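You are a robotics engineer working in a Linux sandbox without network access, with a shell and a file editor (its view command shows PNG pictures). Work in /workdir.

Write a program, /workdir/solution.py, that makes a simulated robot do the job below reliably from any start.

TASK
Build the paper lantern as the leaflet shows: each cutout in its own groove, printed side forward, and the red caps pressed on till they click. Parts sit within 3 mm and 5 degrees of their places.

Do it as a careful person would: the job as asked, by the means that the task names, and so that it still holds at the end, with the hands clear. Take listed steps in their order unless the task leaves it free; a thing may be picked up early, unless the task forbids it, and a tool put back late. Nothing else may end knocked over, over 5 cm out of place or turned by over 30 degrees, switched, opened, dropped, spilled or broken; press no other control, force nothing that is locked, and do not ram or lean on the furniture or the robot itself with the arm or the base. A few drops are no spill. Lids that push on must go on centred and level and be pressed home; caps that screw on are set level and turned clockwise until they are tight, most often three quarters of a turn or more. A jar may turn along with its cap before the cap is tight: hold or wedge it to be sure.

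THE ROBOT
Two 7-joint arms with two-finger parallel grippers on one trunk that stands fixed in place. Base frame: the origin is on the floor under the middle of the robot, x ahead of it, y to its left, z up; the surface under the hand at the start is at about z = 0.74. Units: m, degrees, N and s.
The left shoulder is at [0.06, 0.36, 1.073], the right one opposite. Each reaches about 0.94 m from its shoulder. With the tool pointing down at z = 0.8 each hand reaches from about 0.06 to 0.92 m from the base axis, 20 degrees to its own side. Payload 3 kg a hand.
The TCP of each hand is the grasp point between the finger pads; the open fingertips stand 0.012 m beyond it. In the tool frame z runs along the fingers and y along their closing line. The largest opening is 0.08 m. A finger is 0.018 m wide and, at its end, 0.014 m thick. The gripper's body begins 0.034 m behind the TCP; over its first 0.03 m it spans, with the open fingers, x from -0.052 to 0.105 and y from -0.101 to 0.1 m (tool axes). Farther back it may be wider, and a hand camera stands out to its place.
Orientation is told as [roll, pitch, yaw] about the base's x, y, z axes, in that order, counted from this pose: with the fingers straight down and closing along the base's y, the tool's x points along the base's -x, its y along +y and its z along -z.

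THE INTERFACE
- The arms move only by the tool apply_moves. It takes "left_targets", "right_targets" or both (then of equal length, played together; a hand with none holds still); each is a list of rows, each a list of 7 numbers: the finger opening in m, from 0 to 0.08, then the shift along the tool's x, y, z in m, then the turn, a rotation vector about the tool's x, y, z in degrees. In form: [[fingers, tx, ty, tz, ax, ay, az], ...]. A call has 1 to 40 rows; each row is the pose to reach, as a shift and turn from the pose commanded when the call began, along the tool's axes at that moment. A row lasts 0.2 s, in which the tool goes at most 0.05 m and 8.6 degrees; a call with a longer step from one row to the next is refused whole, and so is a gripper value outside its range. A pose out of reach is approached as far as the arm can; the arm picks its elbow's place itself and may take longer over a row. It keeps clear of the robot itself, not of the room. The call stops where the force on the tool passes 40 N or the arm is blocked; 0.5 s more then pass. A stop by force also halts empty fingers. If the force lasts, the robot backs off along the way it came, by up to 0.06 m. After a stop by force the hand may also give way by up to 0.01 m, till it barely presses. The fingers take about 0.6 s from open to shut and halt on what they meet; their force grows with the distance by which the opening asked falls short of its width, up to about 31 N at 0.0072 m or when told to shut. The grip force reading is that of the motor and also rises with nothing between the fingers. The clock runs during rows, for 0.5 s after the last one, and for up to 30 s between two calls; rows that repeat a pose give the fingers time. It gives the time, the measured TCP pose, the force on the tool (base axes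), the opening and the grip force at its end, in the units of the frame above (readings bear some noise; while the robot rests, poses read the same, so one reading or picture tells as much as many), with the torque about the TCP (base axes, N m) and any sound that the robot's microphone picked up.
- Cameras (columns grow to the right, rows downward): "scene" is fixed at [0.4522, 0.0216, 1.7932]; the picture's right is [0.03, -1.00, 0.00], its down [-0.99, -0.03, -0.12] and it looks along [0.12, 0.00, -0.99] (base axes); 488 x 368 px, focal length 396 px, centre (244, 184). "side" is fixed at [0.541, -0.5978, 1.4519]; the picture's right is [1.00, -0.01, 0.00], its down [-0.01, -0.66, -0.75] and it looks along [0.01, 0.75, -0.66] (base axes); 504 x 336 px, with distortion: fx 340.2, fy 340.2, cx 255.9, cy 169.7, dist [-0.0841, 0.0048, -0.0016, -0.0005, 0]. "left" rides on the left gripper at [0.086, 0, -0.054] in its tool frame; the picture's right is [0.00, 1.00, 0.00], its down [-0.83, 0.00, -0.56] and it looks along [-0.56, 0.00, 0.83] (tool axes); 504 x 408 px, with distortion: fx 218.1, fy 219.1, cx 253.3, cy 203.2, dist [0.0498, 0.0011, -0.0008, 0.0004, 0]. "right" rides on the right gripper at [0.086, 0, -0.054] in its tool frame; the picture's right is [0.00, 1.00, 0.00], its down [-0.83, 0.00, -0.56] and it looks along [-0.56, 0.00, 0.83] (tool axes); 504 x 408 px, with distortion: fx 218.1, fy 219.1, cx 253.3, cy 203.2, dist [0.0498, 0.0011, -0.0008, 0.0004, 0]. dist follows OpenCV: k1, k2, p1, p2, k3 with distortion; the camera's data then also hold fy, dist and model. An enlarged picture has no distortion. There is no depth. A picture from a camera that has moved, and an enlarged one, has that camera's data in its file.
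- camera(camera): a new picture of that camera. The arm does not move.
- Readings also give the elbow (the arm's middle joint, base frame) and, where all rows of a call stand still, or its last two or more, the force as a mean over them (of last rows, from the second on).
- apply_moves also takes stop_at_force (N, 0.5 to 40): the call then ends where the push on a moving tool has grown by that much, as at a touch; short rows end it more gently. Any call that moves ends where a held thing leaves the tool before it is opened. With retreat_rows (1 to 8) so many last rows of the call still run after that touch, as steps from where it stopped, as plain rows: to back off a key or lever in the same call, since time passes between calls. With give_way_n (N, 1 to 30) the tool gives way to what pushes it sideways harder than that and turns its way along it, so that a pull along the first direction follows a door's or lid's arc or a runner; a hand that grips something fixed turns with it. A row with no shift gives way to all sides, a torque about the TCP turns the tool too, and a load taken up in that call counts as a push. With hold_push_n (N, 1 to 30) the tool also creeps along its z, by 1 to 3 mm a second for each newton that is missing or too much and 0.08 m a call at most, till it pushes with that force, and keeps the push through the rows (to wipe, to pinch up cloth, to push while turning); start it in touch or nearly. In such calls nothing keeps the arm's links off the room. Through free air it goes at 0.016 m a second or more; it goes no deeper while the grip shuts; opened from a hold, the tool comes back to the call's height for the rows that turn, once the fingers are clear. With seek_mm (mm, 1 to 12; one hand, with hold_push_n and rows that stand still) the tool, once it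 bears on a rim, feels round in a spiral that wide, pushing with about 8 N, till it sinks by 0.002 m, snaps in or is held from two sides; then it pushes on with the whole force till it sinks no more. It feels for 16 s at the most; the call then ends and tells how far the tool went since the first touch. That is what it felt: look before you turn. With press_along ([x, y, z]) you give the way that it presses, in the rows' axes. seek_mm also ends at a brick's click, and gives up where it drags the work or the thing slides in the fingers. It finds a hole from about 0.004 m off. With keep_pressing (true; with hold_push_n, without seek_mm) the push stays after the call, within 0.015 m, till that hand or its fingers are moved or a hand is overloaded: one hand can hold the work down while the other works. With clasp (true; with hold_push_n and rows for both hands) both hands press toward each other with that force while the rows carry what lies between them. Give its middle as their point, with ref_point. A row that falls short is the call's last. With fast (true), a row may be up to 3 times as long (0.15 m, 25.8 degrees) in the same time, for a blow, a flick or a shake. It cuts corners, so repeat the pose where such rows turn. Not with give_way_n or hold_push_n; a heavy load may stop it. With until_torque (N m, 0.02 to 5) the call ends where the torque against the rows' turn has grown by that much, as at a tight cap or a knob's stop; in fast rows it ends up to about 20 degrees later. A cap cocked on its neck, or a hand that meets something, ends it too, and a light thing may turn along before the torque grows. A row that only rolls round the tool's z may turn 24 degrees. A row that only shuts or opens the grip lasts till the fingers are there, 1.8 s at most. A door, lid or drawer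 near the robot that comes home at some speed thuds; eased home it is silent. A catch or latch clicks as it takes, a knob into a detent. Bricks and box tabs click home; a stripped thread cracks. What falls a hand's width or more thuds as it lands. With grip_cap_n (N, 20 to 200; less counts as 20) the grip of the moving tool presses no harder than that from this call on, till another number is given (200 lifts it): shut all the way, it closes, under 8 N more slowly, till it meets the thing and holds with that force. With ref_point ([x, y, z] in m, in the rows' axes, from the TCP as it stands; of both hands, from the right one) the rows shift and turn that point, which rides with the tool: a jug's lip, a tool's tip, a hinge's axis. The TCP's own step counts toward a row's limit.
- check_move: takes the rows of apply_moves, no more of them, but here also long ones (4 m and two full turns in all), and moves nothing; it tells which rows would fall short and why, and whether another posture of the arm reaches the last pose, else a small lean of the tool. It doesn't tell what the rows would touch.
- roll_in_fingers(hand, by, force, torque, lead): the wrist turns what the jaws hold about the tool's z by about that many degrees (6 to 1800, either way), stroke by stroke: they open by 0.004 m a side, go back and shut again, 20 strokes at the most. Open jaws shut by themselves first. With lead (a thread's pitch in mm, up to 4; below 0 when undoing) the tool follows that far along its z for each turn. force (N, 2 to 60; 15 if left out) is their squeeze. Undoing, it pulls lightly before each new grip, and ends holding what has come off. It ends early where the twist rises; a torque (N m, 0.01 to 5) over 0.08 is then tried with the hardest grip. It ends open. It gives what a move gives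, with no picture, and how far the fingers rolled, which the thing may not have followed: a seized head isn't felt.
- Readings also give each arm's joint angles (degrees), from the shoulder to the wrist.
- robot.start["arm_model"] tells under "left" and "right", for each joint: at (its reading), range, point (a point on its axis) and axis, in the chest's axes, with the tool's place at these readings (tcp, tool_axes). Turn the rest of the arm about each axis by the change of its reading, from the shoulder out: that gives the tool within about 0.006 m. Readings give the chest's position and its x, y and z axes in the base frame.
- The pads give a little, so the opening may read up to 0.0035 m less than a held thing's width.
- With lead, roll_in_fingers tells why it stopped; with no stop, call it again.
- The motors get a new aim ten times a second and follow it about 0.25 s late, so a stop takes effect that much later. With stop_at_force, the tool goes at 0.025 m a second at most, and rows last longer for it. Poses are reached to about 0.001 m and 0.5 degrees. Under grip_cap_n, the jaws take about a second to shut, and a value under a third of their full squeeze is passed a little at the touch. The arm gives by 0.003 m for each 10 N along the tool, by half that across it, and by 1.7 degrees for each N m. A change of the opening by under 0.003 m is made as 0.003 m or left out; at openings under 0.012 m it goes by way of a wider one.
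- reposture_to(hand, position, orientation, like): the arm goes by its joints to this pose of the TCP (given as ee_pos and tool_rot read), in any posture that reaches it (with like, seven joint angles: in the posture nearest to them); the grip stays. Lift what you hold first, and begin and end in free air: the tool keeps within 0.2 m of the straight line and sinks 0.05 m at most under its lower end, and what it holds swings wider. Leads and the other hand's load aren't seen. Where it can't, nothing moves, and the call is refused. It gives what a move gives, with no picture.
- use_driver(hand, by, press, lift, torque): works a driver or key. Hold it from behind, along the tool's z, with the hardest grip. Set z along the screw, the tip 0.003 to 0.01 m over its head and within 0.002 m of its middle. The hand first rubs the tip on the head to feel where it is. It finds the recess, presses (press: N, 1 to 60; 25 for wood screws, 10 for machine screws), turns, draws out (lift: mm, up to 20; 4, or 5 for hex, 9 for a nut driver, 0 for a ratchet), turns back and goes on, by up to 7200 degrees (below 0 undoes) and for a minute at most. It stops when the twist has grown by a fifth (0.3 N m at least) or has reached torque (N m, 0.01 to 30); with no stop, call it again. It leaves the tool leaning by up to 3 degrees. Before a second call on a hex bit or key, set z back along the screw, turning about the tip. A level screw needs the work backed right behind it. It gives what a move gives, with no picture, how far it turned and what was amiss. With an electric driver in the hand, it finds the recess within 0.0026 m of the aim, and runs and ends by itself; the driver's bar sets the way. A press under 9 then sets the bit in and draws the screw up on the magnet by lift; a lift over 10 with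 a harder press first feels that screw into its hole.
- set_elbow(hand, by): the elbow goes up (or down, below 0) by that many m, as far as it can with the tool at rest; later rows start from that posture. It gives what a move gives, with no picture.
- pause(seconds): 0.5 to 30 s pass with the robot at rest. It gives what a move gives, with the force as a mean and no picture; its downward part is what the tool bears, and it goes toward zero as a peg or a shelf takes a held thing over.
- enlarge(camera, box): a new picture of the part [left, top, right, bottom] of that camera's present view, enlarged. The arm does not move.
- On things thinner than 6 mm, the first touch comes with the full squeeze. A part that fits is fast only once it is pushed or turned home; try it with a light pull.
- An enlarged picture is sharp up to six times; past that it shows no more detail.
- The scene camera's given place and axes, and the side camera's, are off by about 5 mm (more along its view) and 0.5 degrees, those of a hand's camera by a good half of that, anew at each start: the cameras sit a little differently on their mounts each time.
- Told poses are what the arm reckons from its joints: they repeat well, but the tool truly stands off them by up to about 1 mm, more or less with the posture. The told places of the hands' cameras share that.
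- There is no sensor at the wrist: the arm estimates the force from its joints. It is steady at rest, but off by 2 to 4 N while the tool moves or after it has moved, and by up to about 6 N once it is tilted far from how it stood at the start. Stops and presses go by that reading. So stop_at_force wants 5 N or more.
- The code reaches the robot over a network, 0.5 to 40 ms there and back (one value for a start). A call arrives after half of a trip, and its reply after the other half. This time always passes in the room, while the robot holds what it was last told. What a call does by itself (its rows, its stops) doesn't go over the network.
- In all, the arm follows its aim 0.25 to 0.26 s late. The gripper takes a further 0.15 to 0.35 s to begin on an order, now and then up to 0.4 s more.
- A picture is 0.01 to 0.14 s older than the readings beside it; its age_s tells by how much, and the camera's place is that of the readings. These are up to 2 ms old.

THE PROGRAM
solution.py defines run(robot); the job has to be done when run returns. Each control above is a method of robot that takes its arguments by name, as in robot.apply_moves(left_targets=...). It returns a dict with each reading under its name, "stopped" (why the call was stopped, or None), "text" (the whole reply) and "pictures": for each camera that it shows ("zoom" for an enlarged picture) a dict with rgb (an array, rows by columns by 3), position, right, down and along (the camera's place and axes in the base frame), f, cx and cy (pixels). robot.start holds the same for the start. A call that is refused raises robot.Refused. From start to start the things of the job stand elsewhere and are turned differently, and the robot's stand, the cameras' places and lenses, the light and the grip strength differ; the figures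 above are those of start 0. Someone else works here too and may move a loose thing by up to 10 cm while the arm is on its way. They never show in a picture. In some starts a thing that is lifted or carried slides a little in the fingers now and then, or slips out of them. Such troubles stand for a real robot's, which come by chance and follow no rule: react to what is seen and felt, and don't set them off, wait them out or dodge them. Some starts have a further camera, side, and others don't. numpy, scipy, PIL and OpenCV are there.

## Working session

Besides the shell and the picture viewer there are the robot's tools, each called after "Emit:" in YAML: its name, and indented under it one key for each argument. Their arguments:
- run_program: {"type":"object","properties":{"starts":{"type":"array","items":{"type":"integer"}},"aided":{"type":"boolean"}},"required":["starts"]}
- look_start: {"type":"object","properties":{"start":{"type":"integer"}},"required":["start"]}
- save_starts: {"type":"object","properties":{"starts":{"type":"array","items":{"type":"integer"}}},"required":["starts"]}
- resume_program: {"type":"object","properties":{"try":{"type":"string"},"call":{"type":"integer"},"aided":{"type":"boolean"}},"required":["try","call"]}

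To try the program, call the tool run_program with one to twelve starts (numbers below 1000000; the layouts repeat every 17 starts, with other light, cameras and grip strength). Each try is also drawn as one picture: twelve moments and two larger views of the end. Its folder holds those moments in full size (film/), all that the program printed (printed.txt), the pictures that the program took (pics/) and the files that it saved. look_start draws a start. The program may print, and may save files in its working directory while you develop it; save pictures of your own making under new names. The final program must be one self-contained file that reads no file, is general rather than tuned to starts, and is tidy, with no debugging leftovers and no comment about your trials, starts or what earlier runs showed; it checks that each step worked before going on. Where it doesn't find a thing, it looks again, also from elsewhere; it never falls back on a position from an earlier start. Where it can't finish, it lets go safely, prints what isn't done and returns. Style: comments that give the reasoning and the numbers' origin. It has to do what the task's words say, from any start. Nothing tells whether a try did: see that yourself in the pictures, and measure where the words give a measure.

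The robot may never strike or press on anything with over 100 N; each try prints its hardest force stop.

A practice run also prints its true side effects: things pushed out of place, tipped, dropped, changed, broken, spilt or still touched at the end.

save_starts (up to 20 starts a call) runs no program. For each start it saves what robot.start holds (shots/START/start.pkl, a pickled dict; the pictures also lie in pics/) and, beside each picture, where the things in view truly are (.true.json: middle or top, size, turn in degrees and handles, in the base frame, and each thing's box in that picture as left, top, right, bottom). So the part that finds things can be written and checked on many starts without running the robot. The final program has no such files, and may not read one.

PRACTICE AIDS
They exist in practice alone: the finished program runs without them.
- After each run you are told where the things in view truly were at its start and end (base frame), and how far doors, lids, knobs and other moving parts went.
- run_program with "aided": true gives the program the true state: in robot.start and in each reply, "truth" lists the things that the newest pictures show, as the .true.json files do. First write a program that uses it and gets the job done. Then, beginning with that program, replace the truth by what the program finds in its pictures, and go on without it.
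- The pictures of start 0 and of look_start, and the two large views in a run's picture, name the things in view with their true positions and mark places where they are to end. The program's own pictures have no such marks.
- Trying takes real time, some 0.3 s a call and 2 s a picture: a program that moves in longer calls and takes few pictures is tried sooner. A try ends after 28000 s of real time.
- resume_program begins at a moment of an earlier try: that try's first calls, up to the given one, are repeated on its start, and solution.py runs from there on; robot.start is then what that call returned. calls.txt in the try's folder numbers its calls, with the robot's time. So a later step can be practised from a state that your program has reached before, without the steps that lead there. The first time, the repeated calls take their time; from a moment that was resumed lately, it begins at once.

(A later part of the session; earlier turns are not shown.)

```bash
cd /workdir && for s in 128 129; do echo == $s; awk '/ plan /{exit} {print}' runs/040_start$s/log.txt | grep 'fit\|examine' | grep -v 'frame\|  0\.\|tealight\|cap' | sed 's/moved .*\] at/at/' | cut -c1-100 | awk '{printf "%s | ", $0; if (NR%2==0) print ""}'; echo; done
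```

```text
== 128
 26  46.9   fit [3, 6, 9] mat 0.94/189 at [689.5 120.8 738.0] 90.1 tilt 0.1 |  28  53.2   fit [28] stand 0.96/72 at [754.9 -98.2 748.4] -89.8 tilt 0.0 | 
 28  53.2   fit [28] card 1.00/128 at [695.2 -98.4 753.5] -89.8 tilt 0.0 |  28  53.2   fit [28] card 1.00/98 at [735.2 -98.2 753.4] -89.8 tilt 0.0 | 
 28  53.2   fit [28] card 0.99/88 at [775.0 -98.1 753.1] -90.0 tilt 0.3 |  28  53.2   fit [28] card 0.35/80 at [813.9 -99.6 753.9] -89.9 tilt 1.4 | 
 28  53.2   fit [28] stand 0.96/72 at [734.9 -98.3 748.4] -89.8 tilt 0.0 |  28  53.2   fit [28] card 1.00/128 at [695.2 -98.4 753.5] -89.8 tilt 0.0 | 
 28  53.2   fit [28] card 1.00/98 at [735.2 -98.2 753.4] -89.8 tilt 0.0 |  28  53.2   fit [28] card 0.99/88 at [775.0 -98.1 753.1] -90.0 tilt 0.3 | 
 30  57.5   fit [30] stand 0.85/101 at [755.0 341.6 748.6] -89.8 tilt 0.1 |  30  57.5   fit [30] card 1.00/130 at [695.3 341.3 753.6] -89.8 tilt 0.0 | 
 30  57.5   fit [30] card 0.99/100 at [735.5 341.5 753.8] -89.9 tilt 1.8 |  30  57.5   fit [30] card 1.00/88 at [775.7 341.5 753.3] -89.8 tilt 0.1 | 
 30  57.5   fit [30] card 1.00/80 at [816.5 341.7 753.8] -89.8 tilt 1.0 |  30  57.5 examine roof | 
 32  61.2   fit [32] roof 0.65/278 at [502.0 378.0 738.7] 105.4 tilt 3.1 |  34  64.4   fit [32, 34] roof 0.56/640 at [502.1 378.0 740.2] 105.2 tilt 2.7 | 
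 34  64.4   fit [32, 34] roof 0.61/696 at [502.5 378.1 739.4] 105.3 tilt 4.1 |  34  64.4 examine roof | 
 36  67.5   fit [36] roof 0.39/293 at [509.3 350.9 736.9] 105.2 tilt 4.4 |  58 106.0 examine roof | 
 60 109.9   fit [60] roof 0.65/317 at [503.1 378.6 739.9] 106.1 tilt 4.2 |  62 113.1   fit [60, 62] roof 0.61/679 at [502.6 378.3 740.3] 105.5 tilt 4.1 | 
 62 113.1   fit [60, 62] roof 0.62/703 at [502.4 378.2 739.6] 105.4 tilt 4.2 |  62 113.1 examine roof | 
 64 116.2   fit [64] roof 0.37/273 at [509.6 350.8 736.1] 105.5 tilt 2.4 |  64 116.2 examine roof | 
 68 123.4   fit [68] roof 0.50/451 at [754.6 -213.7 751.0] 0.0 tilt 4.8 |  68 123.4 examine roof | 
 72 130.6   fit [72] roof 0.26/356 at [500.1 431.8 747.1] 106.1 tilt 5.7 |  76 137.0 examine roof | 
 79 143.8   fit [79] roof 0.65/318 at [502.9 378.5 739.8] 106.2 tilt 4.4 |  81 147.1   fit [79, 81] roof 0.58/674 at [502.5 378.2 740.2] 105.5 tilt 3.9 | 
 81 147.1   fit [79, 81] roof 0.61/715 at [502.4 378.3 739.8] 105.3 tilt 4.4 |  81 147.1 examine roof | 
 83 150.2   fit [83] roof 0.34/305 at [509.3 351.4 737.1] 105.4 tilt 2.6 |  83 150.2 examine roof | 
 87 157.4   fit [87] roof 0.53/228 at [753.9 -202.4 744.0] -1.0 tilt 5.8 |  87 157.4 examine roof | 
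 91 164.6   fit [91] roof 0.22/340 at [501.5 428.5 744.1] 103.1 tilt 5.5 |  93 168.1 examine roof | 
 95 172.1   fit [95] roof 0.67/278 at [501.7 377.9 739.4] 105.3 tilt 3.8 |  97 175.4   fit [95, 97] roof 0.57/647 at [502.0 378.1 740.6] 105.2 tilt 2.6 | 
 97 175.4   fit [95, 97] roof 0.66/742 at [502.3 378.0 741.4] 105.1 tilt 3.5 | 
== 129
 19  32.3   fit [14, 16, 18, 19]  1.00/34 at [0.0 0.0 0.0] 0.0 tilt 180.0 |  27  48.5   fit [3, 6, 9] mat 0.90/241 at [738.6 120.3 737.6] 90.1 tilt 0.1 | 
 29  55.9   fit [29] stand 0.74/92 at [804.8 -99.6 748.4] -90.0 tilt 0.0 |  29  55.9   fit [29] card 0.99/131 at [745.2 -99.7 753.5] -89.9 tilt 0.1 | 
 29  55.9   fit [29] card 0.73/98 at [785.0 -99.7 752.9] -89.8 tilt 0.3 |  29  55.9   fit [29] card 0.62/88 at [825.3 -99.5 752.8] -90.3 tilt 0.3 | 
 29  55.9   fit [29] card 0.40/80 at [863.9 -98.1 754.1] -90.2 tilt 4.3 |  29  55.9   fit [29] stand 0.75/92 at [784.8 -99.6 748.4] -90.0 tilt 0.1 | 
 29  55.9   fit [29] card 0.99/131 at [745.2 -99.7 753.5] -89.9 tilt 0.1 |  29  55.9   fit [29] card 0.73/98 at [785.0 -99.7 752.9] -89.8 tilt 0.3 | 
 29  55.9   fit [29] card 0.62/88 at [825.3 -99.5 752.8] -90.3 tilt 0.3 |  33  63.2   fit [33] stand 0.96/72 at [804.0 339.9 748.3] -90.1 tilt 0.1 | 
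 33  63.2   fit [33] card 1.00/128 at [744.2 339.9 753.5] -90.0 tilt 0.1 |  33  63.2   fit [33] card 1.00/100 at [784.0 339.9 753.6] -90.1 tilt 2.2 | 
 33  63.2   fit [33] card 1.00/86 at [824.1 339.9 753.2] -90.0 tilt 0.2 |  33  63.2   fit [33] card 0.99/80 at [864.4 339.8 753.8] -90.0 tilt 0.5 | 
 35  66.6   fit [35] stand 0.91/33 at [802.1 11.5 748.3] -87.5 tilt 0.1 |  35  66.6   fit [35] card 0.44/128 at [739.3 8.2 754.7] -86.2 tilt 0.1 | 
 35  66.6   fit [35] card 0.45/99 at [780.2 13.4 753.7] -86.5 tilt 0.2 |  35  66.6   fit [35] card 0.40/88 at [820.3 14.5 754.2] -85.8 tilt 0.2 | 
 35  66.6   fit [35] card 0.30/79 at [860.1 18.4 752.8] -85.6 tilt 3.1 |  35  66.6   fit [35] stand 0.43/70 at [831.3 25.2 749.0] -90.0 tilt 0.2 | 
 35  66.6   fit [35] card 0.71/120 at [794.7 26.6 754.1] -90.3 tilt 0.4 |  35  66.6   fit [35] card 0.33/85 at [833.5 24.4 753.9] -89.3 tilt 0.5 | 
 35  66.6   fit [35] card 0.23/53 at [873.7 26.6 753.9] -90.1 tilt 4.2 |  37  70.5   fit [37] stand 0.35/82 at [612.0 348.8 747.3] -152.7 tilt 0.1 | 
 37  70.5   fit [37] card 0.34/151 at [586.8 402.8 754.1] -152.1 tilt 0.5 |  37  70.5   fit [37] card 0.36/101 at [605.6 367.1 753.6] -150.8 tilt 3.7 | 
 37  70.5   fit [37] card 0.39/87 at [625.8 332.4 754.8] -152.7 tilt 1.1 |  37  70.5   fit [37] card 0.28/80 at [644.9 297.1 755.0] -152.1 tilt 1.0 | 
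 37  70.5   fit [37] stand 0.42/83 at [603.0 368.1 747.7] -151.8 tilt 0.1 |  37  70.5   fit [37] card 0.46/132 at [584.2 404.1 752.8] -151.4 tilt 4.6 | 
 37  70.5   fit [37] card 0.37/100 at [604.8 368.5 753.6] -151.5 tilt 4.6 |  37  70.5   fit [37] card 0.45/88 at [622.8 333.2 754.5] -151.7 tilt 0.4 | 
 39  74.2   fit [39] stand 0.03/86 at [544.3 76.5 748.0] -90.0 tilt 0.0 |  39  74.2   fit [39] card 0.39/152 at [483.9 75.4 754.6] -90.0 tilt 0.3 | 
 39  74.2   fit [39] card 0.41/102 at [523.7 77.3 755.7] -90.2 tilt 0.3 |  39  74.2   fit [39] card 0.54/89 at [564.1 77.3 755.7] -90.4 tilt 0.6 | 
 39  74.2   fit [39] card 0.45/77 at [604.1 77.1 753.4] -90.4 tilt 3.3 |  39  74.2   fit [39] stand 0.07/89 at [527.0 78.9 748.3] -88.5 tilt 0.0 | 
 39  74.2   fit [39] card 0.46/129 at [484.8 79.0 753.5] -90.2 tilt 0.3 |  39  74.2   fit [39] card 0.41/102 at [525.4 77.2 755.6] -89.9 tilt 1.4 | 
 39  74.2   fit [39] card 0.61/89 at [565.9 78.4 755.8] -90.9 tilt 0.3 |  39  74.2 examine roof | 
 41  78.2   fit [41] roof 0.72/472 at [566.3 348.5 742.3] 25.9 tilt 1.9 |  43  81.4   fit [41, 43] roof 0.85/930 at [566.3 348.4 745.4] 26.0 tilt 4.0 | 
 43  81.4   fit [41, 43] roof 0.95/952 at [566.4 348.2 745.2] 25.9 tilt 3.7 |  70 129.1   fit [70] stand 0.90/79 at [804.7 -99.7 748.5] -89.9 tilt 0.0 | 
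 70 129.1   fit [70] card 1.00/131 at [745.2 -99.8 753.6] -90.0 tilt 0.1 |  70 129.1   fit [70] card 0.76/98 at [785.3 -99.7 753.3] -90.1 tilt 0.1 | 
 70 129.1   fit [70] card 0.67/88 at [825.3 -99.6 752.9] -90.1 tilt 0.2 |  70 129.1   fit [70] card 0.35/80 at [864.0 -102.8 753.8] -89.7 tilt 0.2 | 
 70 129.1   fit [70] stand 0.91/78 at [784.7 -99.7 748.5] -89.9 tilt 0.1 |  70 129.1   fit [70] card 1.00/131 at [745.2 -99.8 753.6] -90.0 tilt 0.1 | 
 70 129.1   fit [70] card 0.76/98 at [785.3 -99.7 753.3] -90.1 tilt 0.1 |  70 129.1   fit [70] card 0.67/88 at [825.3 -99.6 752.9] -90.1 tilt 0.2 | 
 72 131.4   fit [72] stand 0.89/36 at [801.9 12.2 748.5] -87.0 tilt 0.1 |  72 131.4   fit [72] card 0.33/126 at [739.4 8.4 754.5] -85.7 tilt 0.4 | 
 72 131.4   fit [72] card 0.45/99 at [780.8 12.2 753.2] -86.2 tilt 0.3 |  72 131.4   fit [72] card 0.39/88 at [821.0 14.8 753.3] -85.6 tilt 0.1 | 
 72 131.4   fit [72] card 0.18/79 at [859.8 18.6 754.5] -85.2 tilt 1.3 |  72 131.4   fit [72] stand 0.89/36 at [782.1 10.9 748.4] -87.2 tilt 0.1 | 
 72 131.4   fit [72] card 0.39/134 at [741.5 8.1 754.8] -87.3 tilt 0.1 |  72 131.4   fit [72] card 0.42/99 at [782.6 10.5 753.4] -88.2 tilt 0.3 | 
 72 131.4   fit [72] card 0.32/88 at [822.8 12.9 754.6] -87.6 tilt 1.1 |  76 138.1   fit [76] stand 0.46/92 at [619.2 367.6 746.5] -65.8 tilt 0.1 | 
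 76 138.1   fit [76] card 0.35/137 at [564.8 342.6 754.6] -65.5 tilt 1.5 |  76 138.1   fit [76] card 0.41/101 at [601.2 357.9 753.3] -65.3 tilt 1.2 | 
 76 138.1   fit [76] card 0.34/91 at [636.5 376.3 753.8] -66.3 tilt 1.6 |  76 138.1   fit [76] card 0.28/80 at [672.8 392.8 754.1] -65.8 tilt 1.5 | 
 76 138.1   fit [76] stand 0.51/87 at [601.0 358.7 746.1] -66.6 tilt 0.1 |  76 138.1   fit [76] card 0.35/137 at [565.0 341.8 754.2] -65.5 tilt 1.3 | 
 76 138.1   fit [76] card 0.47/102 at [601.1 357.4 753.8] -65.2 tilt 1.0 |  76 138.1   fit [76] card 0.40/89 at [637.5 373.7 754.4] -66.6 tilt 0.4 | 
 80 143.8   fit [80] stand 0.26/87 at [544.1 -140.5 747.7] -90.1 tilt 0.0 |  80 143.8   fit [80] card 0.43/130 at [483.3 -141.3 753.1] -90.1 tilt 0.5 | 
 80 143.8   fit [80] card 0.72/100 at [524.0 -142.0 754.4] -90.0 tilt 0.3 |  80 143.8   fit [80] card 0.45/88 at [564.1 -142.6 753.5] -90.0 tilt 4.0 | 
 80 143.8   fit [80] card 0.22/82 at [604.1 -143.1 753.7] -90.2 tilt 1.2 |  80 143.8   fit [80] stand 0.28/94 at [523.4 -140.3 748.1] -90.7 tilt 0.1 | 
 80 143.8   fit [80] card 0.36/130 at [483.7 -141.4 753.8] -91.2 tilt 0.7 |  80 143.8   fit [80] card 0.63/99 at [523.8 -142.2 754.4] -90.8 tilt 0.1 | 
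 80 143.8   fit [80] card 0.58/86 at [563.9 -142.8 753.7] -91.2 tilt 4.5 |  84 152.3   fit [84] stand 0.94/72 at [804.9 -99.7 748.4] -89.9 tilt 0.0 | 
 84 152.3   fit [84] card 1.00/130 at [745.5 -99.8 753.5] -90.0 tilt 0.1 |  84 152.3   fit [84] card 0.69/98 at [785.1 -99.8 752.9] -89.9 tilt 0.3 | 
 84 152.3   fit [84] card 0.67/88 at [825.2 -99.7 752.9] -90.2 tilt 0.4 |  84 152.3   fit [84] card 0.37/78 at [863.9 -102.9 753.9] -90.0 tilt 0.2 | 
 84 152.3   fit [84] stand 0.93/72 at [784.9 -99.7 748.4] -89.9 tilt 0.0 |  84 152.3   fit [84] card 1.00/130 at [745.5 -99.8 753.5] -90.0 tilt 0.1 | 
 84 152.3   fit [84] card 0.69/98 at [785.1 -99.8 752.9] -89.9 tilt 0.3 |  84 152.3   fit [84] card 0.67/88 at [825.2 -99.7 752.9] -90.2 tilt 0.4 | 
 86 154.5   fit [86] stand 0.89/36 at [802.2 11.8 748.7] -87.3 tilt 0.1 |  86 154.5   fit [86] card 0.40/126 at [740.0 8.6 753.2] -85.7 tilt 0.6 | 
 86 154.5   fit [86] card 0.38/99 at [780.7 12.0 753.7] -86.4 tilt 0.4 |  86 154.5   fit [86] card 0.39/88 at [821.2 15.1 752.8] -85.2 tilt 0.4 | 
 86 154.5   fit [86] card 0.19/80 at [859.9 18.5 754.6] -85.3 tilt 1.0 |  86 154.5   fit [86] stand 0.79/38 at [782.2 10.8 749.0] -87.4 tilt 0.1 | 
 86 154.5   fit [86] card 0.42/125 at [741.9 7.9 754.0] -87.5 tilt 0.3 |  86 154.5   fit [86] card 0.42/99 at [782.4 11.5 754.0] -88.7 tilt 0.3 | 
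 86 154.5   fit [86] card 0.43/88 at [822.8 13.5 753.2] -88.1 tilt 0.1 |  90 161.2   fit [90] stand 0.44/90 at [619.2 368.2 746.8] -65.7 tilt 0.1 | 
 90 161.2   fit [90] card 0.41/137 at [565.3 342.0 754.3] -65.7 tilt 1.5 |  90 161.2   fit [90] card 0.48/100 at [601.2 357.9 752.0] -65.3 tilt 1.3 | 
 90 161.2   fit [90] card 0.41/90 at [637.5 374.3 753.1] -66.3 tilt 1.6 |  90 161.2   fit [90] card 0.30/80 at [674.1 390.1 754.1] -66.3 tilt 1.4 | 
 90 161.2   fit [90] stand 0.52/91 at [599.9 360.3 745.8] -64.7 tilt 0.1 |  90 161.2   fit [90] card 0.52/135 at [563.6 343.9 753.8] -64.0 tilt 1.5 | 
 90 161.2   fit [90] card 0.37/103 at [600.3 359.2 753.8] -65.1 tilt 3.8 |  90 161.2   fit [90] card 0.42/88 at [635.6 377.9 753.3] -64.8 tilt 1.2 | 
 95 172.9   fit [95] stand 0.88/77 at [804.4 -99.8 748.6] -90.0 tilt 0.0 |  95 172.9   fit [95] card 0.99/130 at [744.9 -99.9 753.7] -89.9 tilt 0.1 | 
 95 172.9   fit [95] card 0.73/98 at [784.9 -99.9 753.1] -89.9 tilt 0.1 |  95 172.9   fit [95] card 0.69/88 at [824.9 -99.8 752.9] -90.1 tilt 0.3 | 
 95 172.9   fit [95] card 0.36/80 at [864.0 -102.6 753.7] -90.2 tilt 0.4 |  95 172.9   fit [95] stand 0.95/74 at [784.5 -99.9 748.6] -90.0 tilt 0.1 | 
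 95 172.9   fit [95] card 0.99/130 at [744.9 -99.9 753.7] -89.9 tilt 0.1 |  95 172.9   fit [95] card 0.73/98 at [784.9 -99.9 753.1] -89.9 tilt 0.1 | 
 95 172.9   fit [95] card 0.69/88 at [824.9 -99.8 752.9] -90.1 tilt 0.3 |  99 180.8   fit [99] stand 0.46/35 at [836.1 147.0 749.3] -89.9 tilt 0.1 | 
 99 180.8   fit [99] card 0.43/127 at [777.0 145.2 754.6] -89.8 tilt 4.0 |  99 180.8   fit [99] card 0.82/112 at [817.8 145.6 754.8] -90.0 tilt 0.6 | 
 99 180.8   fit [99] card 0.24/95 at [858.1 145.9 753.4] -89.2 tilt 2.0 |  99 180.8   fit [99] card 0.27/82 at [898.0 144.4 753.7] -90.2 tilt 2.3 | 
 99 180.8   fit [99] stand 0.24/75 at [858.9 133.5 748.4] -92.8 tilt 0.1 |  99 180.8   fit [99] card 0.80/127 at [816.2 135.1 754.2] -90.6 tilt 0.6 | 
 99 180.8   fit [99] card 0.19/95 at [857.5 134.5 753.2] -91.6 tilt 3.8 |  99 180.8   fit [99] card 0.22/81 at [897.8 134.2 754.0] -92.3 tilt 3.2 | 
101 184.1   fit [101] stand 0.49/89 at [617.2 369.5 746.1] -64.4 tilt 0.2 | 101 184.1   fit [101] card 0.50/137 at [563.3 342.5 754.0] -64.0 tilt 1.0 | 
101 184.1   fit [101] card 0.41/102 at [599.0 360.5 753.5] -64.4 tilt 0.8 | 101 184.1   fit [101] card 0.40/90 at [634.9 377.8 754.3] -64.5 tilt 0.1 | 
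101 184.1   fit [101] card 0.36/80 at [671.1 394.8 754.5] -64.3 tilt 2.7 | 101 184.1   fit [101] stand 0.48/90 at [599.1 360.8 746.1] -64.3 tilt 0.1 | 
101 184.1   fit [101] card 0.50/137 at [563.4 343.2 753.9] -63.9 tilt 1.1 | 101 184.1   fit [101] card 0.47/102 at [599.4 360.3 753.0] -63.7 tilt 0.4 | 
101 184.1   fit [101] card 0.38/90 at [635.0 377.9 754.1] -63.9 tilt 0.8 | 107 193.9   fit [107] stand 0.94/72 at [804.5 -99.6 748.3] -89.9 tilt 0.1 | 
107 193.9   fit [107] card 1.00/128 at [745.1 -99.8 753.5] -89.9 tilt 0.1 | 107 193.9   fit [107] card 0.77/98 at [785.4 -99.7 753.1] -89.9 tilt 0.2 | 
107 193.9   fit [107] card 0.73/88 at [825.1 -99.5 752.7] -90.2 tilt 0.3 | 107 193.9   fit [107] card 0.33/80 at [864.1 -102.4 753.9] -90.3 tilt 0.4 | 
107 193.9   fit [107] stand 0.94/72 at [784.5 -99.7 748.3] -89.9 tilt 0.1 | 107 193.9   fit [107] card 1.00/128 at [745.1 -99.8 753.5] -89.9 tilt 0.1 | 
107 193.9   fit [107] card 0.77/98 at [785.4 -99.7 753.1] -89.9 tilt 0.2 | 107 193.9   fit [107] card 0.73/88 at [825.1 -99.5 752.7] -90.2 tilt 0.3 | 
```

```bash
cd /workdir && ls && wc -l src/*.py && cat src/55_finder.py
```

```text
dev
log.txt
pics
runs
shots
solution.py
src
start0
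v
    23 src/00_head.py
   222 src/10_geometry.py
   133 src/20_parts.py
   232 src/30_vision.py
    55 src/35_search.py
   261 src/40_arm.py
   174 src/45_kinds.py
   130 src/47_colour.py
   164 src/50_bench.py
   310 src/55_finder.py
   163 src/58_planner.py
   405 src/60_builder.py
  2272 total
# ----------------------------------------------------------------------------------------------
# Finding the things
# ----------------------------------------------------------------------------------------------

# Shares of red and green in each card's colour.
CARD_COLOURS = {"diffuser": (0.36, 0.34), "star": (0.52, 0.39), "mountain": (0.19, 0.34), "forest": (0.14, 0.46),
                "village": (0.69, 0.19), "fir": (0.24, 0.48), "gate": (0.50, 0.34)}
# Camera places (hand, x, y) that cover the arms' reach; the later ones look behind tall things.
STATIONS = (("right", 0.58, -0.33), ("left", 0.58, 0.36), ("right", 0.55, -0.05), ("left", 0.62, 0.10),
            ("right", 0.66, -0.45), ("left", 0.66, 0.45), ("right", 0.40, -0.20), ("left", 0.40, 0.25))


class Finder:
    def __init__(self, bench):
        self.bench = bench

    def overviews(self):
        """Views from high above: from three stations first, then from one more each time."""
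        views = []
        for side, x, y in STATIONS:
            hand = getattr(self.bench, side)
            self.bench.travel(hand, eye_pose(np.array([x, y, TABLE + 0.45]), 0, 17))
            views.append(hand.look())
            if len(views) >= 3:
                yield views

    def survey(self):
        """Find all that isn't known, looking from further stations while something is missing."""
        bench = self.bench
        for views in self.overviews():
            if not bench.frame:
                self.find_frame(PlanView(views))
                if not bench.frame:
                    continue
                self.calibrate()
            plan = PlanView(views)
            if not bench.mat:
                self.find_mat(plan)
            self.find_stands(plan)
            self.find_loose(plan)
            if not self.missing():
                return
        raise Trouble("not found: " + ", ".join(self.missing()))

    def missing(self):
        names = [b.name for b in self.bench.parts] + [b.name for b in (self.bench.frame, self.bench.mat) if b]
        wanted = ("frame", "mat", "roof", "tealight", "tealight", "cap", "cap", *CARD_ORDER)
        return list((collections.Counter(wanted) - collections.Counter(names)).elements())

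    def frame_in(self, view, T):
        """The frame as one picture has it, near this pose. The camera may be 10 mm off where it is told to sit."""
        frame = Body(FRAME, T, name="frame")
        snap([view], frame, grid_moves(spread(16, 2), spread(16, 2), spread(8, 4), about_z=spread(3, 3)), 1.2)
        snap([view], frame, grid_moves(spread(3, 1), spread(3, 1), spread(4, 2), about_z=spread(2, 1)), 0.5)
        frame.outlines = fit([view], [frame.loosen((6, 6, 5, 1, 1, 3))], reaches=(2.5, 1.5, 0.8, 0.4))
        return frame

    def find_frame(self, plan):
        for T in plan.search(FRAME, ON_MAT, range(0, 360, 4), 3):
            view = self.bench.look_at(Body(FRAME, T, name="frame"), distance=0.32)
            frame = self.frame_in(view, T)
            if frame.support > 0.65:
                self.bench.frame, frame.colour = frame, colour_in(view, frame)
                return

    def calibrate(self):
        """Find how the cameras truly sit on the hands: so that the frame stands in one place
        from whichever side it is seen, and the fingers where they are."""
        bench, frame = self.bench, self.bench.frame
        marks = Body(finger_marks(WIDE_OPEN / 2 / MM), np.eye(4), hand=True)
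        seen_at = {}
        for hand in sorted(bench.hands, key=lambda h: gap(h.T, frame.T)[0]):
            own = Body(FRAME, upright(*frame.T[:2, 3], ON_MAT, heading(frame.T)), (9, 9, 2, 0.4, 0.4, 3))
            toward = frame.T[:3, 3] - hand.shoulder
            yaws = np.degrees(np.arctan2(toward[1], toward[0])) + np.array([0, -80, 80])
            views = [bench.look_at(frame, 25, yaw + spread(10, 10), [hand], 0.30) for yaw in yaws]
            fingers = hand.look(apply(hand.T, marks.shape.bounds))
            fingers.blockers = []
            free = [hand.mount] + [v.carrier.loosen(POSTURE) for v in views]
            for _ in range(3):    # a picture that misled in one round is set right by the better camera of the next
                outlines = [self.frame_in(view, own.T).outlines[0] for view in views]
                for outline in outlines:
                    outline.body = own
                for reach in (30, 15, 8, 4, 2):
                    solve(outlines, [own, *free], reach * MM)
                fit([*views, fingers], [own, marks], reaches=(3, 2, 1, 0.5), also_free=free)
                if own.support > 0.85 and marks.support > 0.6:
                    break
            seen_at[hand] = own.T
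        # Each arm stands off its told poses by its own millimetre or so. Let them meet in the middle.
        middle = np.mean([T[:3, 3] for T in seen_at.values()], 0)
        for hand, T in seen_at.items():
            hand.base = pose(middle - T[:3, 3])
            frame.loosen(FLAT, hand.base @ T)

    def find_mat(self, plan):
        bench = self.bench
        mat = Body(MAT, plan.search(MAT, TABLE, np.arange(0, 180, 1.5), 1)[0], (8, 8, 1, 0.1, 0.1, 2), name="mat")
        fit(plan.views, [mat], bench.bodies(), (6, 3, 2))
        if mat.support > 0.5:
            mat.T = upright(*mat.T[:2, 3], TABLE, heading(mat.T) + 180 * (mat.T[0, 1] < 0))    # its y points away
            # The leaflet stands 25 mm behind the mat and leans back by 20 degrees. Keep out of all that strip.
            steps = [box(-500, 500, 180 + 0.36 * z, 400, 0, z + 10, False) for z in range(0, 260, 10)]
            # The table ends at a wall, 225 mm beyond the mat's left end. 35 mm are left for the hand to turn in.
            wall = box(-700, -580, -700, 400, 0, 1000, False)
            bench.mat, bench.keep_out = mat, Body(Shape([*steps, wall]), mat.T, name="leaflet")
            bench.keep_out.colour = (170, 162, 150)    # white paper, as the hands' cameras show it

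    def find_stands(self, plan):
        """The two stands. Once all seven cards are seen, each gets the name that its colour suits best."""
        bench = self.bench
        if len(bench.stands) == 2:
            return
        loaded = {n: joined([(STANDS[n], np.eye(4))] + [(CARD, T) for T in slot_places(n)]) for n in STANDS}
        tried = [s.T for s in bench.stands]
        for T in plan.search(loaded[3], ON_MAT, range(0, 180, 3), 40):
            if len(bench.stands) == 2 or len(tried) == 5:
                break
            if any(gap(T, other)[0] < 0.12 for other in tried) or not self.is_free(T):
                continue
            tried.append(T)
            T = T @ upright(0, 0, 0, 180 * (T[0, 1] < 0))    # its y away from the robot
            view = bench.look_at(Body(loaded[4], T, name="stand"), 38, [heading(T) + 90])
            for count in (4, 3):    # three slots would fit a part of four
                if self.read_stand(view, Body(loaded[count], T), count):
                    break
        if len(bench.stands) == 2:
            cards = [p for p in bench.parts if p.kind is CARDS]
            unlike = np.array([[shares(c.colour) - CARD_COLOURS[n] for n in CARD_ORDER] for c in cards])
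            for i, j in zip(*linear_sum_assignment(np.sum(unlike ** 2, 2))):
                cards[i].name = CARD_ORDER[j]

    def read_stand(self, view, whole, count):
        """Fit a stand and its cards, and note each card's colour and printed side."""
        bench = self.bench
        for _ in range(2):
            snap([view], whole, grid_moves(spread(8, 2), spread(64, 2), about_z=spread(1.5, 1.5)), 1.2, bench.bodies())
        stand = Body(STANDS[count], whole.T, FLAT, name="stand")
        cards = [Part(CARDS, whole.T @ T, "card") for T in slot_places(count)]
        for card in cards:
            snap([view], card, grid_moves(about_x=spread(4, 0.4)), 0.5, [stand, *cards])
            card.loosen((3, 1.5, 1, 3, 0.3, 1)).stand = stand
        fit([view], [stand, *cards], bench.bodies(), (3, 2, 1, 0.5))
        if min(b.support for b in [stand, *cards]) < 0.7:
            return False
        x, z = np.meshgrid(np.arange(-70, 70, 0.3), np.arange(CARD_HEIGHT - 7.5, CARD_HEIGHT - 1.5, 0.3))
        for card in cards:
            bar = sample(view.smooth, view.project(apply(card.T, np.dstack([x, 0 * x - 1, z]) * MM))[0])
            card.colour, light = np.median(bar, (0, 1)), bar.mean(2)
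            # The print's snow stands out of the top bar by 14 % or more, the grain of a blank face by 3 %.
            card.blank = np.percentile(light - ndimage.median_filter(light, 15), 99.5) < 0.06 * light.mean()
        # The diffuser is blank on both sides. It counts as facing like the others.
        for card in cards:
            if np.linalg.norm(shares(card.colour) - CARD_COLOURS["diffuser"]) < 0.07:
                card.blank = np.mean([other.blank for other in cards if other is not card]) > 0.5
        for card, slot in zip(cards, slot_places(count)):
            card.slot = slot @ upright(0, 0, 0, 180 * card.blank)
            card.loosen(CARDS.slack, stand.T @ card.slot)
        stand.colour = colour_in(view, stand, cards)
        bench.stands.append(stand)
        bench.parts += cards
        return True

    def search(self, part, seats):
        """Find a part that was dropped or moved, however it lies: near its last place, then further off.
        Till then it keeps its last pose, so that the hands stay as high as it can stand."""
        bench, others, likely = self.bench, self.bench.bodies(part), [part.rested_at, *seats]
        spot = np.r_[part.middle[:2], ON_MAT + 0.05]
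        place = Body(Shape([box(-120, 120, -120, 120, -50, 30)]), pose(spot), name=part.name)
        far = 0.3 if part.kind in (CARDS, ROOFS) else 0.7    # round things roll
        rounds = ((views, far) for views in itertools.islice(self.overviews(), 0, None, 2))
        for views, reach in itertools.chain([(bench.look_around(part, place, 0.38), 0.17)], rounds):
            for T in self.leads(views, part, spot, reach, likely) if views else ():
                twin = Body(part.shape, T, name=part.name)
                close = bench.look_around(part, twin, 0.3)
                if close and self.pin_down(close, part, twin, others, likely):
                    part.loosen(part.kind.slack, bench.lifted(twin)).stand = None
                    if part.kind is CARDS:
                        bench.note_slot(part)
                    return
            if reach == far and part.kind is not CARDS and self.find_upright(views, part):
                return
        raise DeadEnd(f"the {part.name} can't be found")

    def leads(self, views, part, spot, reach, likely):
        """Poses that are worth a close look: where it was taken from if its edges show there, since it may
        just have dropped back; then those that its colour suggests, if they rest on something."""
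        bench, others = self.bench, self.bench.bodies(part)
        twin = Body(part.shape, part.rested_at, (4, 4, 4, 5, 5, 5), name=part.name)
        fit(views, [twin], [b for b in others if b.shape is not CARD], (7, 4, 2, 1))
        if twin.support > 0.75 and twin.seen >= 100:    # a shorter outline may fit the mat's grid by chance
            yield twin.T
        room = bench.room(part, bench.keep_out)
        for T in hunt(views, part, others, spot, reach, likely):
            points = apply(T, part.shape.skin)
            x, _, z = points.mean(0)
            if np.min(points[:, 2] - room.heights(points)) < 0.04 and x > 0.2 and z > TABLE - 0.01:
                yield T

    def pin_down(self, views, part, twin, others, likely=()):
        """Bring the twin to the part's pose in close views, by its colour and then by its edges. Where some
        of it lies in shadow, its colour leads further astray. False if it isn't there."""
        lead, fits = twin.T, []
        twin.T = hunt(views, part, others, twin.middle, 0.06, [lead, *likely])[0]
        for _ in range(2):    # the second time from the best of the first
            for T in [*part.look_alikes(twin.T), lead]:
                for slack, reaches in ((4, (4, 2, 1, 0.6)), (15, (12, 8, 8, 4, 4, 2, 1, 0.6))):
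                    fits.append(Body(part.shape, T, (slack,) * 3 + (3 * slack,) * 3, name=part.name))
                    fit(views, fits[-1:], [b for b in others if b.shape is not CARD], reaches)
            best = max(fits, key=self.credit)
            twin.T = part.like_last(best.T)
            if part.kind is not ROOFS and not 0.45 < best.support < 0.75:
                break
        return best.support > 0.6 and best.seen >= 40

    def credit(self, body):
        """How much speaks for a fitted pose. Nothing lies deep in the floor. A cap shows much the same
        outline however it is turned, and more of it from beneath, but it mostly stands or lies level."""
        surplus = body.support - 0.55 - 0.04 * max(0, self.bench.sunk(body) / MM - 2)
        if body.shape is not CAP:
            return body.seen * surplus
        tilt = angle_between(body.T[:3, 2], UP)
        return np.sqrt(body.seen) * (surplus - 0.08 * (min(tilt, abs(tilt - 90)) > 10))

    def follow(self, body):
        """Find the frame or a stand, with what sits in it, near where it was."""
        bench, was = self.bench, body.T
        whole = joined([(b.shape, inverse(was) @ b.T) for b in [body, *bench.riders(body)]])
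        for views in self.overviews():
            places = PlanView(views).search(whole, ON_MAT, heading(was) + spread(60, 3), 30)
            for T in [T for T in places if gap(T, was)[0] < 0.16][:3]:
                bench.put(body, T)
                view = bench.look_at(Body(whole, T, name=body.name), 30, distance=0.32, through=body)
                twin = Body(whole, T)
                moves = grid_moves(spread(14, 2), spread(14, 2), about_z=spread(3, 1.5))
                snap([view], twin, moves, 1.2, bench.bodies(body, *bench.riders(body)))
                bench.put(body, twin.T)
                if bench.refit([view], body, 3, FLAT):
                    return
            bench.put(body, was)
        raise DeadEnd(f"the {body.name} can't be found")

    def is_free(self, T):
        """Whether no known thing, bar the mat, stands at this place."""
        return self.bench.room().margin(np.array([[*T[:2, 3], ON_MAT + 3 * MM]]), False) > 0

    def red_spots(self, plan):
        """Places of red spots of a cap's size, the reddest first."""
        spots = []
        for view in plan.views:
            image, covered = plan.redrawn(view, ON_MAT + 8 * MM)
            r, g, b = np.moveaxis(image, -1, 0)
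            redness = (r - 2 * g + b) / (r + 10) * (r > b) * covered    # 0.7 for a cap, about 0 for wood
            stats, centres = cv2.connectedComponentsWithStats((redness > 0.3).astype(np.uint8))[2:]
            for area, centre in zip(stats[1:, cv2.CC_STAT_AREA] * (plan.CELL / MM) ** 2, centres[1:, ::-1]):
                top = np.r_[plan.CORNER + centre * plan.CELL, ON_MAT + 8 * MM]
                if 60 < area < 700 and view.visible(top[None], self.bench.bodies(self.bench.mat))[0]:
                    spots.append((abs(area - 330), upright(*top)))
        return [T for _, T in sorted(spots, key=lambda spot: spot[0])]

    def standing(self, plan, kind, name):
        """Roofs, tealights or caps that stand upright where nothing is known. Each has to bear a close look."""
        if kind is CAPS:
            places = self.red_spots(plan)
        elif kind is ROOFS:
            places = plan.search(ROOF, ON_MAT - 3 * MM, range(0, 180, 4), 12)
        else:
            places = plan.search(Shape(lines=circle(0, 0, 20, 18.5)), ON_MAT - 3 * MM, [0], 12)
        tried = []
        for T in places:
            if len(tried) < 4 and self.is_free(T) and all(gap(T, other)[0] > 0.015 for other in tried):
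                tried.append(T)
                part = Part(kind, upright(*T[:2, 3], self.bench.floor_under(T[:3, 3]), heading(T)), name)
                if self.examine(part):
                    yield part

    def find_loose(self, plan):
        for kind, name in ((ROOFS, "roof"), (TEALIGHTS, "tealight"), (CAPS, "cap")):
            for part in itertools.islice(self.standing(plan, kind, name), self.missing().count(name)):
                self.bench.parts.append(part)

    def find_upright(self, views, part):
        """Look for a lost roof, tealight or cap as at the start, in case its colour doesn't set it off."""
        self.bench.parts.remove(part)
        try:
            twin = next(self.standing(PlanView(views), part.kind, part.name), None)
        finally:
            self.bench.parts.append(part)
        if twin:
            part.loosen(part.kind.slack, twin.T)
        return bool(twin)

    def examine(self, part):
        """Look closely at a loose part from two sides. It may lie aslant on the mat's edge."""
        bench = self.bench
        slack = {ROOFS: (4, 4, 4, 4, 4, 2), TEALIGHTS: (4, 4, 4, 15, 15, 0.01), CAPS: (4, 4, 4, 3, 3, 0.01)}[part.kind]
        first = bench.look_at(part, 20, distance=0.24)
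        if part.kind is not CAPS:
            tilts = spread(4, 2) if part.kind is ROOFS else spread(24, 8)
            moves = grid_moves(spread(10, 2), spread(10, 2), spread(4, 4), about_x=tilts, about_y=tilts)
            snap([first], part, moves, 1.5, bench.bodies())
        if not bench.refit([first], part, 10, slack):
            return False
        yaw = heading(first.carrier.T @ pose(rotation=FINGERS_DOWN))
        second = bench.look_at(part, 25, [yaw + a for a in (-120, -90, -60, 60, 90, 120)], distance=0.24)
        fit([first, second], [part.loosen(slack)], bench.bodies(), (5, 4))
        found = bench.refit([first, second], part, 0, slack)
        part.colour = colour_in(first, part)
        part.loosen(part.kind.slack, bench.lifted(part))
        return found
```

```bash
cd /workdir && cat src/50_bench.py && cat dev/replay.py && cat dev/margins.py && ls runs | tail -30
```

```text
# ----------------------------------------------------------------------------------------------
# What stands where, and moving the hands safely above it
# ----------------------------------------------------------------------------------------------

ON_MAT = TABLE + MAT_HEIGHT * MM
SAFE_HEIGHT = ON_MAT + (WALL_TOP + 30 + 15) * MM    # 15 mm over the finished lantern's knob
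FLAT = (4, 4, 1.5, 0.3, 0.3, 2)    # slack of a thing that stands level
POSTURE = (0.3, 0.3, 0.3, 0.05, 0.05, 0.05)    # slack of a told pose of the tool
TOUCH = 8.0    # N; the force reading drifts by up to 6


class OutOfView(Trouble):
    pass


def eye_pose(eye, yaw, pitch=0.0):
    """The tool's pose that puts its camera at `eye`; at pitch 0 that looks 34 degrees ahead of straight down."""
    R = turn((0, 0, yaw)) @ turn((0, pitch, 0)) @ FINGERS_DOWN
    return pose(eye - R @ MOUNT[:3, 3], R)


class Bench:
    def __init__(self, robot):
        self.hands = self.left, self.right = [Hand(robot, side) for side in ("left", "right")]
        self.mat = self.frame = self.keep_out = None
        self.stands, self.parts = [], []

    def other(self, hand):
        return self.left if hand is self.right else self.right

    def bodies(self, *without):
        """All that is known to stand on the table."""
        known = [self.mat, self.keep_out, self.frame, *self.stands, *self.parts]
        return [b for b in known if b and not b.hand and b not in without]

    def room(self, *without):
        return Room(self.bodies(*without), TABLE)

    def riders(self, body):
        """The parts that sit in the frame, or in a stand."""
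        return [p for p in self.parts if not p.hand and (p.stand is body or body is self.frame and p.seat is not None)]

    def raised(self, hand, T, spare=0.0):
        """The pose, lifted till the hand and its load pass over everything."""
        points = hand_skin(round(WIDE_OPEN / 2 / MM))
        if hand.held:
            points = np.vstack([points, apply(hand.held.T, hand.held.shape.bounds)])
        tops = [apply(p.T, p.shape.bounds)[:, 2].max() for p in self.parts if not p.hand]
        height = max([SAFE_HEIGHT] + [top + 15 * MM for top in tops])
        return shifted(T, UP * max(0.0, height + spare - apply(T, points)[:, 2].min()))

    def rise(self, hand, spare=0.0):
        top = self.raised(hand, hand.T, spare)
        if gap(hand.T, top)[0] > 2 * MM and not hand.move(top, step=0.025) and hand.reply["stopped"]:
            raise Trouble(f"the {hand.side} hand was stopped on its way up")

    def travel(self, hand, goal, alone=True):
        """Up, and over to above the goal. The other hand first gets out of the way."""
        if alone:
            self.park(self.other(hand))
        if hand.wound_up:
            self.park(hand)
        hand.tuck_elbow()
        self.rise(hand)
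        way = [self.raised(hand, T) for T in hand.line(hand.T, self.raised(hand, goal))]
        if not hand.move(*way, rest=2) and hand.reply["stopped"]:
            raise Trouble(f"the {hand.side} hand was stopped on its way")

    def park(self, hand):
        """High up in front of its own shoulder. Going by the joints brings the elbow back to the top;
        the tool may sink by 50 mm on such a way."""
        home = pose(hand.shoulder + (0.29, 0.05 * hand.sign, 0.03), FINGERS_DOWN)
        if gap(hand.T, home)[0] > 0.02 or hand.wound_up:
            self.rise(hand, 0.05)
            if not hand.reposture(home, like=(0, -50, 0, 155, 0, 75, 0)):
                hand.move(home)

    def look_at(self, body, slant=20, yaws=range(-80, 81, 20), hands=None, distance=0.28, through=None):
        """A close picture of a body, `slant` degrees off straight down, from where it shows best."""
        corners = apply(body.T, body.shape.bounds)
        samples = apply(body.T, body.shape.skin[::max(1, len(body.shape.skin) // 40)]) + 2 * MM * UP
        options, room = [], self.room()
        for hand, yaw in itertools.product(hands or [h for h in self.hands if not h.held], yaws):
            eye = corners.mean(0) + turn((0, 0, yaw)) @ turn((0, -slant, 0)) @ UP * distance
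            T = hand.within_reach(self.raised(hand, eye_pose(eye, yaw)), 5 * MM)
            seen_from = (T @ MOUNT)[:3, 3]
            hidden = np.zeros(len(samples), bool)
            for other in self.bodies(through or body, self.mat, *self.riders(through or body)):
                into = inverse(other.T)
                hidden |= other.shape.hides(apply(into, seen_from), apply(into, samples), 2 * MM)
            cost = hand.strain(T) + 30 * hidden.mean() + 100 * np.linalg.norm(seen_from - eye)
            if room.clearance(hand, T, WIDE_OPEN):
                options.append((cost + 3 * gap(hand.T, T)[0], hand, T))
        cost, hand, T = min(options, key=lambda option: option[0], default=(np.inf, None, None))
        if cost == np.inf:
            raise OutOfView(f"no camera gets a view of the {body.name}")
        self.travel(hand, T)
        return hand.look(corners, margin=14)

    def look_around(self, part, place, distance):
        """Pictures from three sides of the place (a Body) where a part may lie."""
        views = []
        for yaws in ((-30, -10, 10, 30), (-110, -90, -70, -50), (50, 70, 90, 110)):
            with contextlib.suppress(OutOfView):
                views.append(self.look_at(place, 28, yaws, distance=distance, through=part))
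        return views

    def floor_under(self, points):
        """The mat's level under points that lie over it by 2 mm or more, else the table's."""
        if not self.mat:
            return TABLE
        inside = MAT.bounds.max(0) - np.abs(apply(inverse(self.mat.T), points))
        return np.where(inside[..., :2].min(-1) > 2 * MM, ON_MAT, TABLE)

    def sunk(self, body):
        """How deep a body, at the pose that pictures gave it, would lie in the mat or the table."""
        points = apply(body.T, body.shape.skin)
        return max(0.0, np.max(self.floor_under(points) - points[:, 2]))

    def lifted(self, body):
        """Its pose, raised out of the mat or the table by up to the 2 mm that a height may be mismeasured."""
        return shifted(body.T, UP * min(self.sunk(body), 2 * MM))

    def note_slot(self, card):
        """A card that fell stands in a slot again if it is on edge, with its foot between a stand's posts."""
        for stand in self.stands:
            off = inverse(stand.T) @ card.T
            x, y, z = off[:3, 3] / MM
            if abs(x) < 20 and abs(y) < 70 and STAND_FLOOR / 2 < z < STAND_TOP - 5 and off[2, 2] > 0.98:
                foot = np.array([x, round(2 * y / SLOT_PITCH) * SLOT_PITCH / 2, z]) * MM
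                card.stand, card.slot = stand, pose(foot, swing(off[:3, 1], (0, np.sign(off[1, 1]), 0)) @ off[:3, :3])
                card.T = stand.T @ card.slot

    def put(self, body, T):
        """Note a new pose of a body. What sits in it goes along."""
        for part in self.riders(body):
            part.T = T @ inverse(body.T) @ part.T
        body.T = T

    def refit(self, views, body, reach=0.0, slack=None, enough=0.65):
        """Correct a standing body's pose from pictures, searching `reach` mm around; True if it is there."""
        roof = [p for p in self.riders(body) if p.kind is ROOFS]
        others, twin = self.bodies(body, *roof), Body(ROOFED_FRAME if roof else body.shape, body.T, name=body.name)
        in_slot = getattr(body, "stand", None)
        if in_slot:
            # Seen edge-on, a card is a few thin lines. Its slot holds the foot, so only its lean is open.
            twin.T, slack, reaches = body.stand.T @ body.slot, (2, 0.4, 1, 1.5, 0.3, 0.4), (1, 0.6, 0.4)
            snap(views[-1:], twin, grid_moves(spread(4, 1), about_x=spread(5, 0.25)), 0.3, others)
        else:
            turns = np.abs(body.shape.bounds[:, :2]).max() > 0.05    # the small parts are round
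            coarse, fine = spread(reach, 1.5), spread(1.5, 0.5)
            snap(views[-1:], twin, grid_moves(coarse, coarse, about_z=spread(reach / 4 * turns, 1)), 0.9, others)
            snap(views[-1:], twin, grid_moves(fine, fine, about_z=spread(0.8 * turns, 0.4)), 0.3, others)
            reaches = (1, 0.6, 0.4) if body.shape is CARD else (2.5, 1.5, 0.8, 0.4)
        # The last picture counts as it is told; those from other postures may be off by a little.
        apart = [v.carrier.loosen(POSTURE) for v in views if gap(v.carrier.T, views[-1].carrier.T)[0] > 5 * MM]
        if twin.loosen(slack or body.slack).slack is FLAT:
            twin.prior = upright(*twin.T[:2, 3], ON_MAT, heading(twin.T))
        fit(views, [twin], others, reaches, apart)
        found = twin.support > enough and twin.seen >= 12
        if found:
            # A card counts as upright in its slot. The pads will make it so: one that leans may lift its stand.
            self.put(body, pose(twin.T[:3, 3], body.T[:3, :3]) if in_slot else twin.T)
        return found
"""replay.py RUN: run the present source on a recorded try; log in v/log.txt, overlays in v/o/"""
import sys,os,glob,pickle,shutil,cv2
shutil.rmtree('/workdir/v/o',ignore_errors=True); os.makedirs('/workdir/v/o')
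os.environ['HOOKLOG']='/workdir/v/log.txt'; os.environ['HOOKDRAW']='/workdir/v/o'
for f in sorted(glob.glob('/workdir/src/[0-9]*.py'))+['/workdir/dev/hook.py']: exec(compile(open(f).read(),f,'exec'))
def unpack(o):
    if 'pictures' in o: o=dict(o,pictures={k:{**p,'rgb':cv2.imdecode(p['rgb'],1)} for k,p in o['pictures'].items()})
    return o
class End(BaseException): pass
class Fake:
    class Refused(Exception): pass
    def __init__(s,rec,stop): s.rec=rec; s.i=0; s.start=unpack(rec[0][2]); s.stop=stop
    def __getattr__(s,name):
        def call(**kw):
            s.i+=1
            if s.i>=len(s.rec) or s.i>s.stop or s.rec[s.i][0]!=name: print('replay ends at',s.i,name); raise End
            return unpack(s.rec[s.i][2])
        return call
if __name__=='__main__':
    try: run(Fake(pickle.load(open(glob.glob('/workdir/runs/'+sys.argv[1]+'/rec.pkl')[0],'rb')),int(sys.argv[2]) if sys.argv[2:] else 1e9))
    except End: pass
import glob,re,numpy as np,collections,sys
K=collections.defaultdict(list)
for f in sorted(glob.glob('/workdir/runs/*/log.txt')):
    run=f.split('/')[-2]
    if int(run[:3])<int(sys.argv[1]): continue
    ctx='survey'; odd=False
    L=open(f).read().splitlines()
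    for i,l in enumerate(L):
        w=l.split()
        if len(w)<3: continue
        if w[2] in('survey','examine','take','close_on','set_in','show_card','find_again','hand_over','set_down','press'): ctx=w[2]
        if w[2]=='plan': odd='odd True' in l
        if re.search(r'apply . 1 \[(?!0.0 )[\d.]+ 0.0 0.0 0.0\]',l) and ctx=='set_in': ctx='seated'
        if ctx=='show_card' and ' finger ' in l: ctx='set_in'; continue
        m=re.search(r'fit \[(.*?)\] (\w*) ([\d.]+)/(\d+)',l)
        if m and ctx not in('find_again','hand_over') and not odd:
            n=m[2] if m[2] not in('diffuser','star','mountain','forest','village','fir','gate') else 'CARD'
            K[ctx,n,m[1].count(',')+1].append((float(m[3]),int(m[4]),run[:3]+':'+run[9:]+'@'+w[0]))
for k,v in sorted(K.items()):
    v.sort(); s=np.array([x[0] for x in v])
    print(k,len(v),'p5 %.2f med %.2f minseen %d'%(np.percentile(s,5),np.median(s),min(x[1] for x in v)),*['%.2f(%s)'%(x[0],x[2]) if i<3 else '%.2f'%x[0] for i,x in enumerate(v[:9])])
037_start117
037_start13
037_start6
037_start8
038_start112
038_start117
038_start6
038_start8
039_start14
039_start16
039_start3
039_start9
040_start124
040_start125
040_start126
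040_start127
040_start128
040_start129
040_start130
040_start131
040_start132
040_start133
040_start134
040_start135
041_start0
041_start1
041_start2
041_start4
041_start5
041_start7
```

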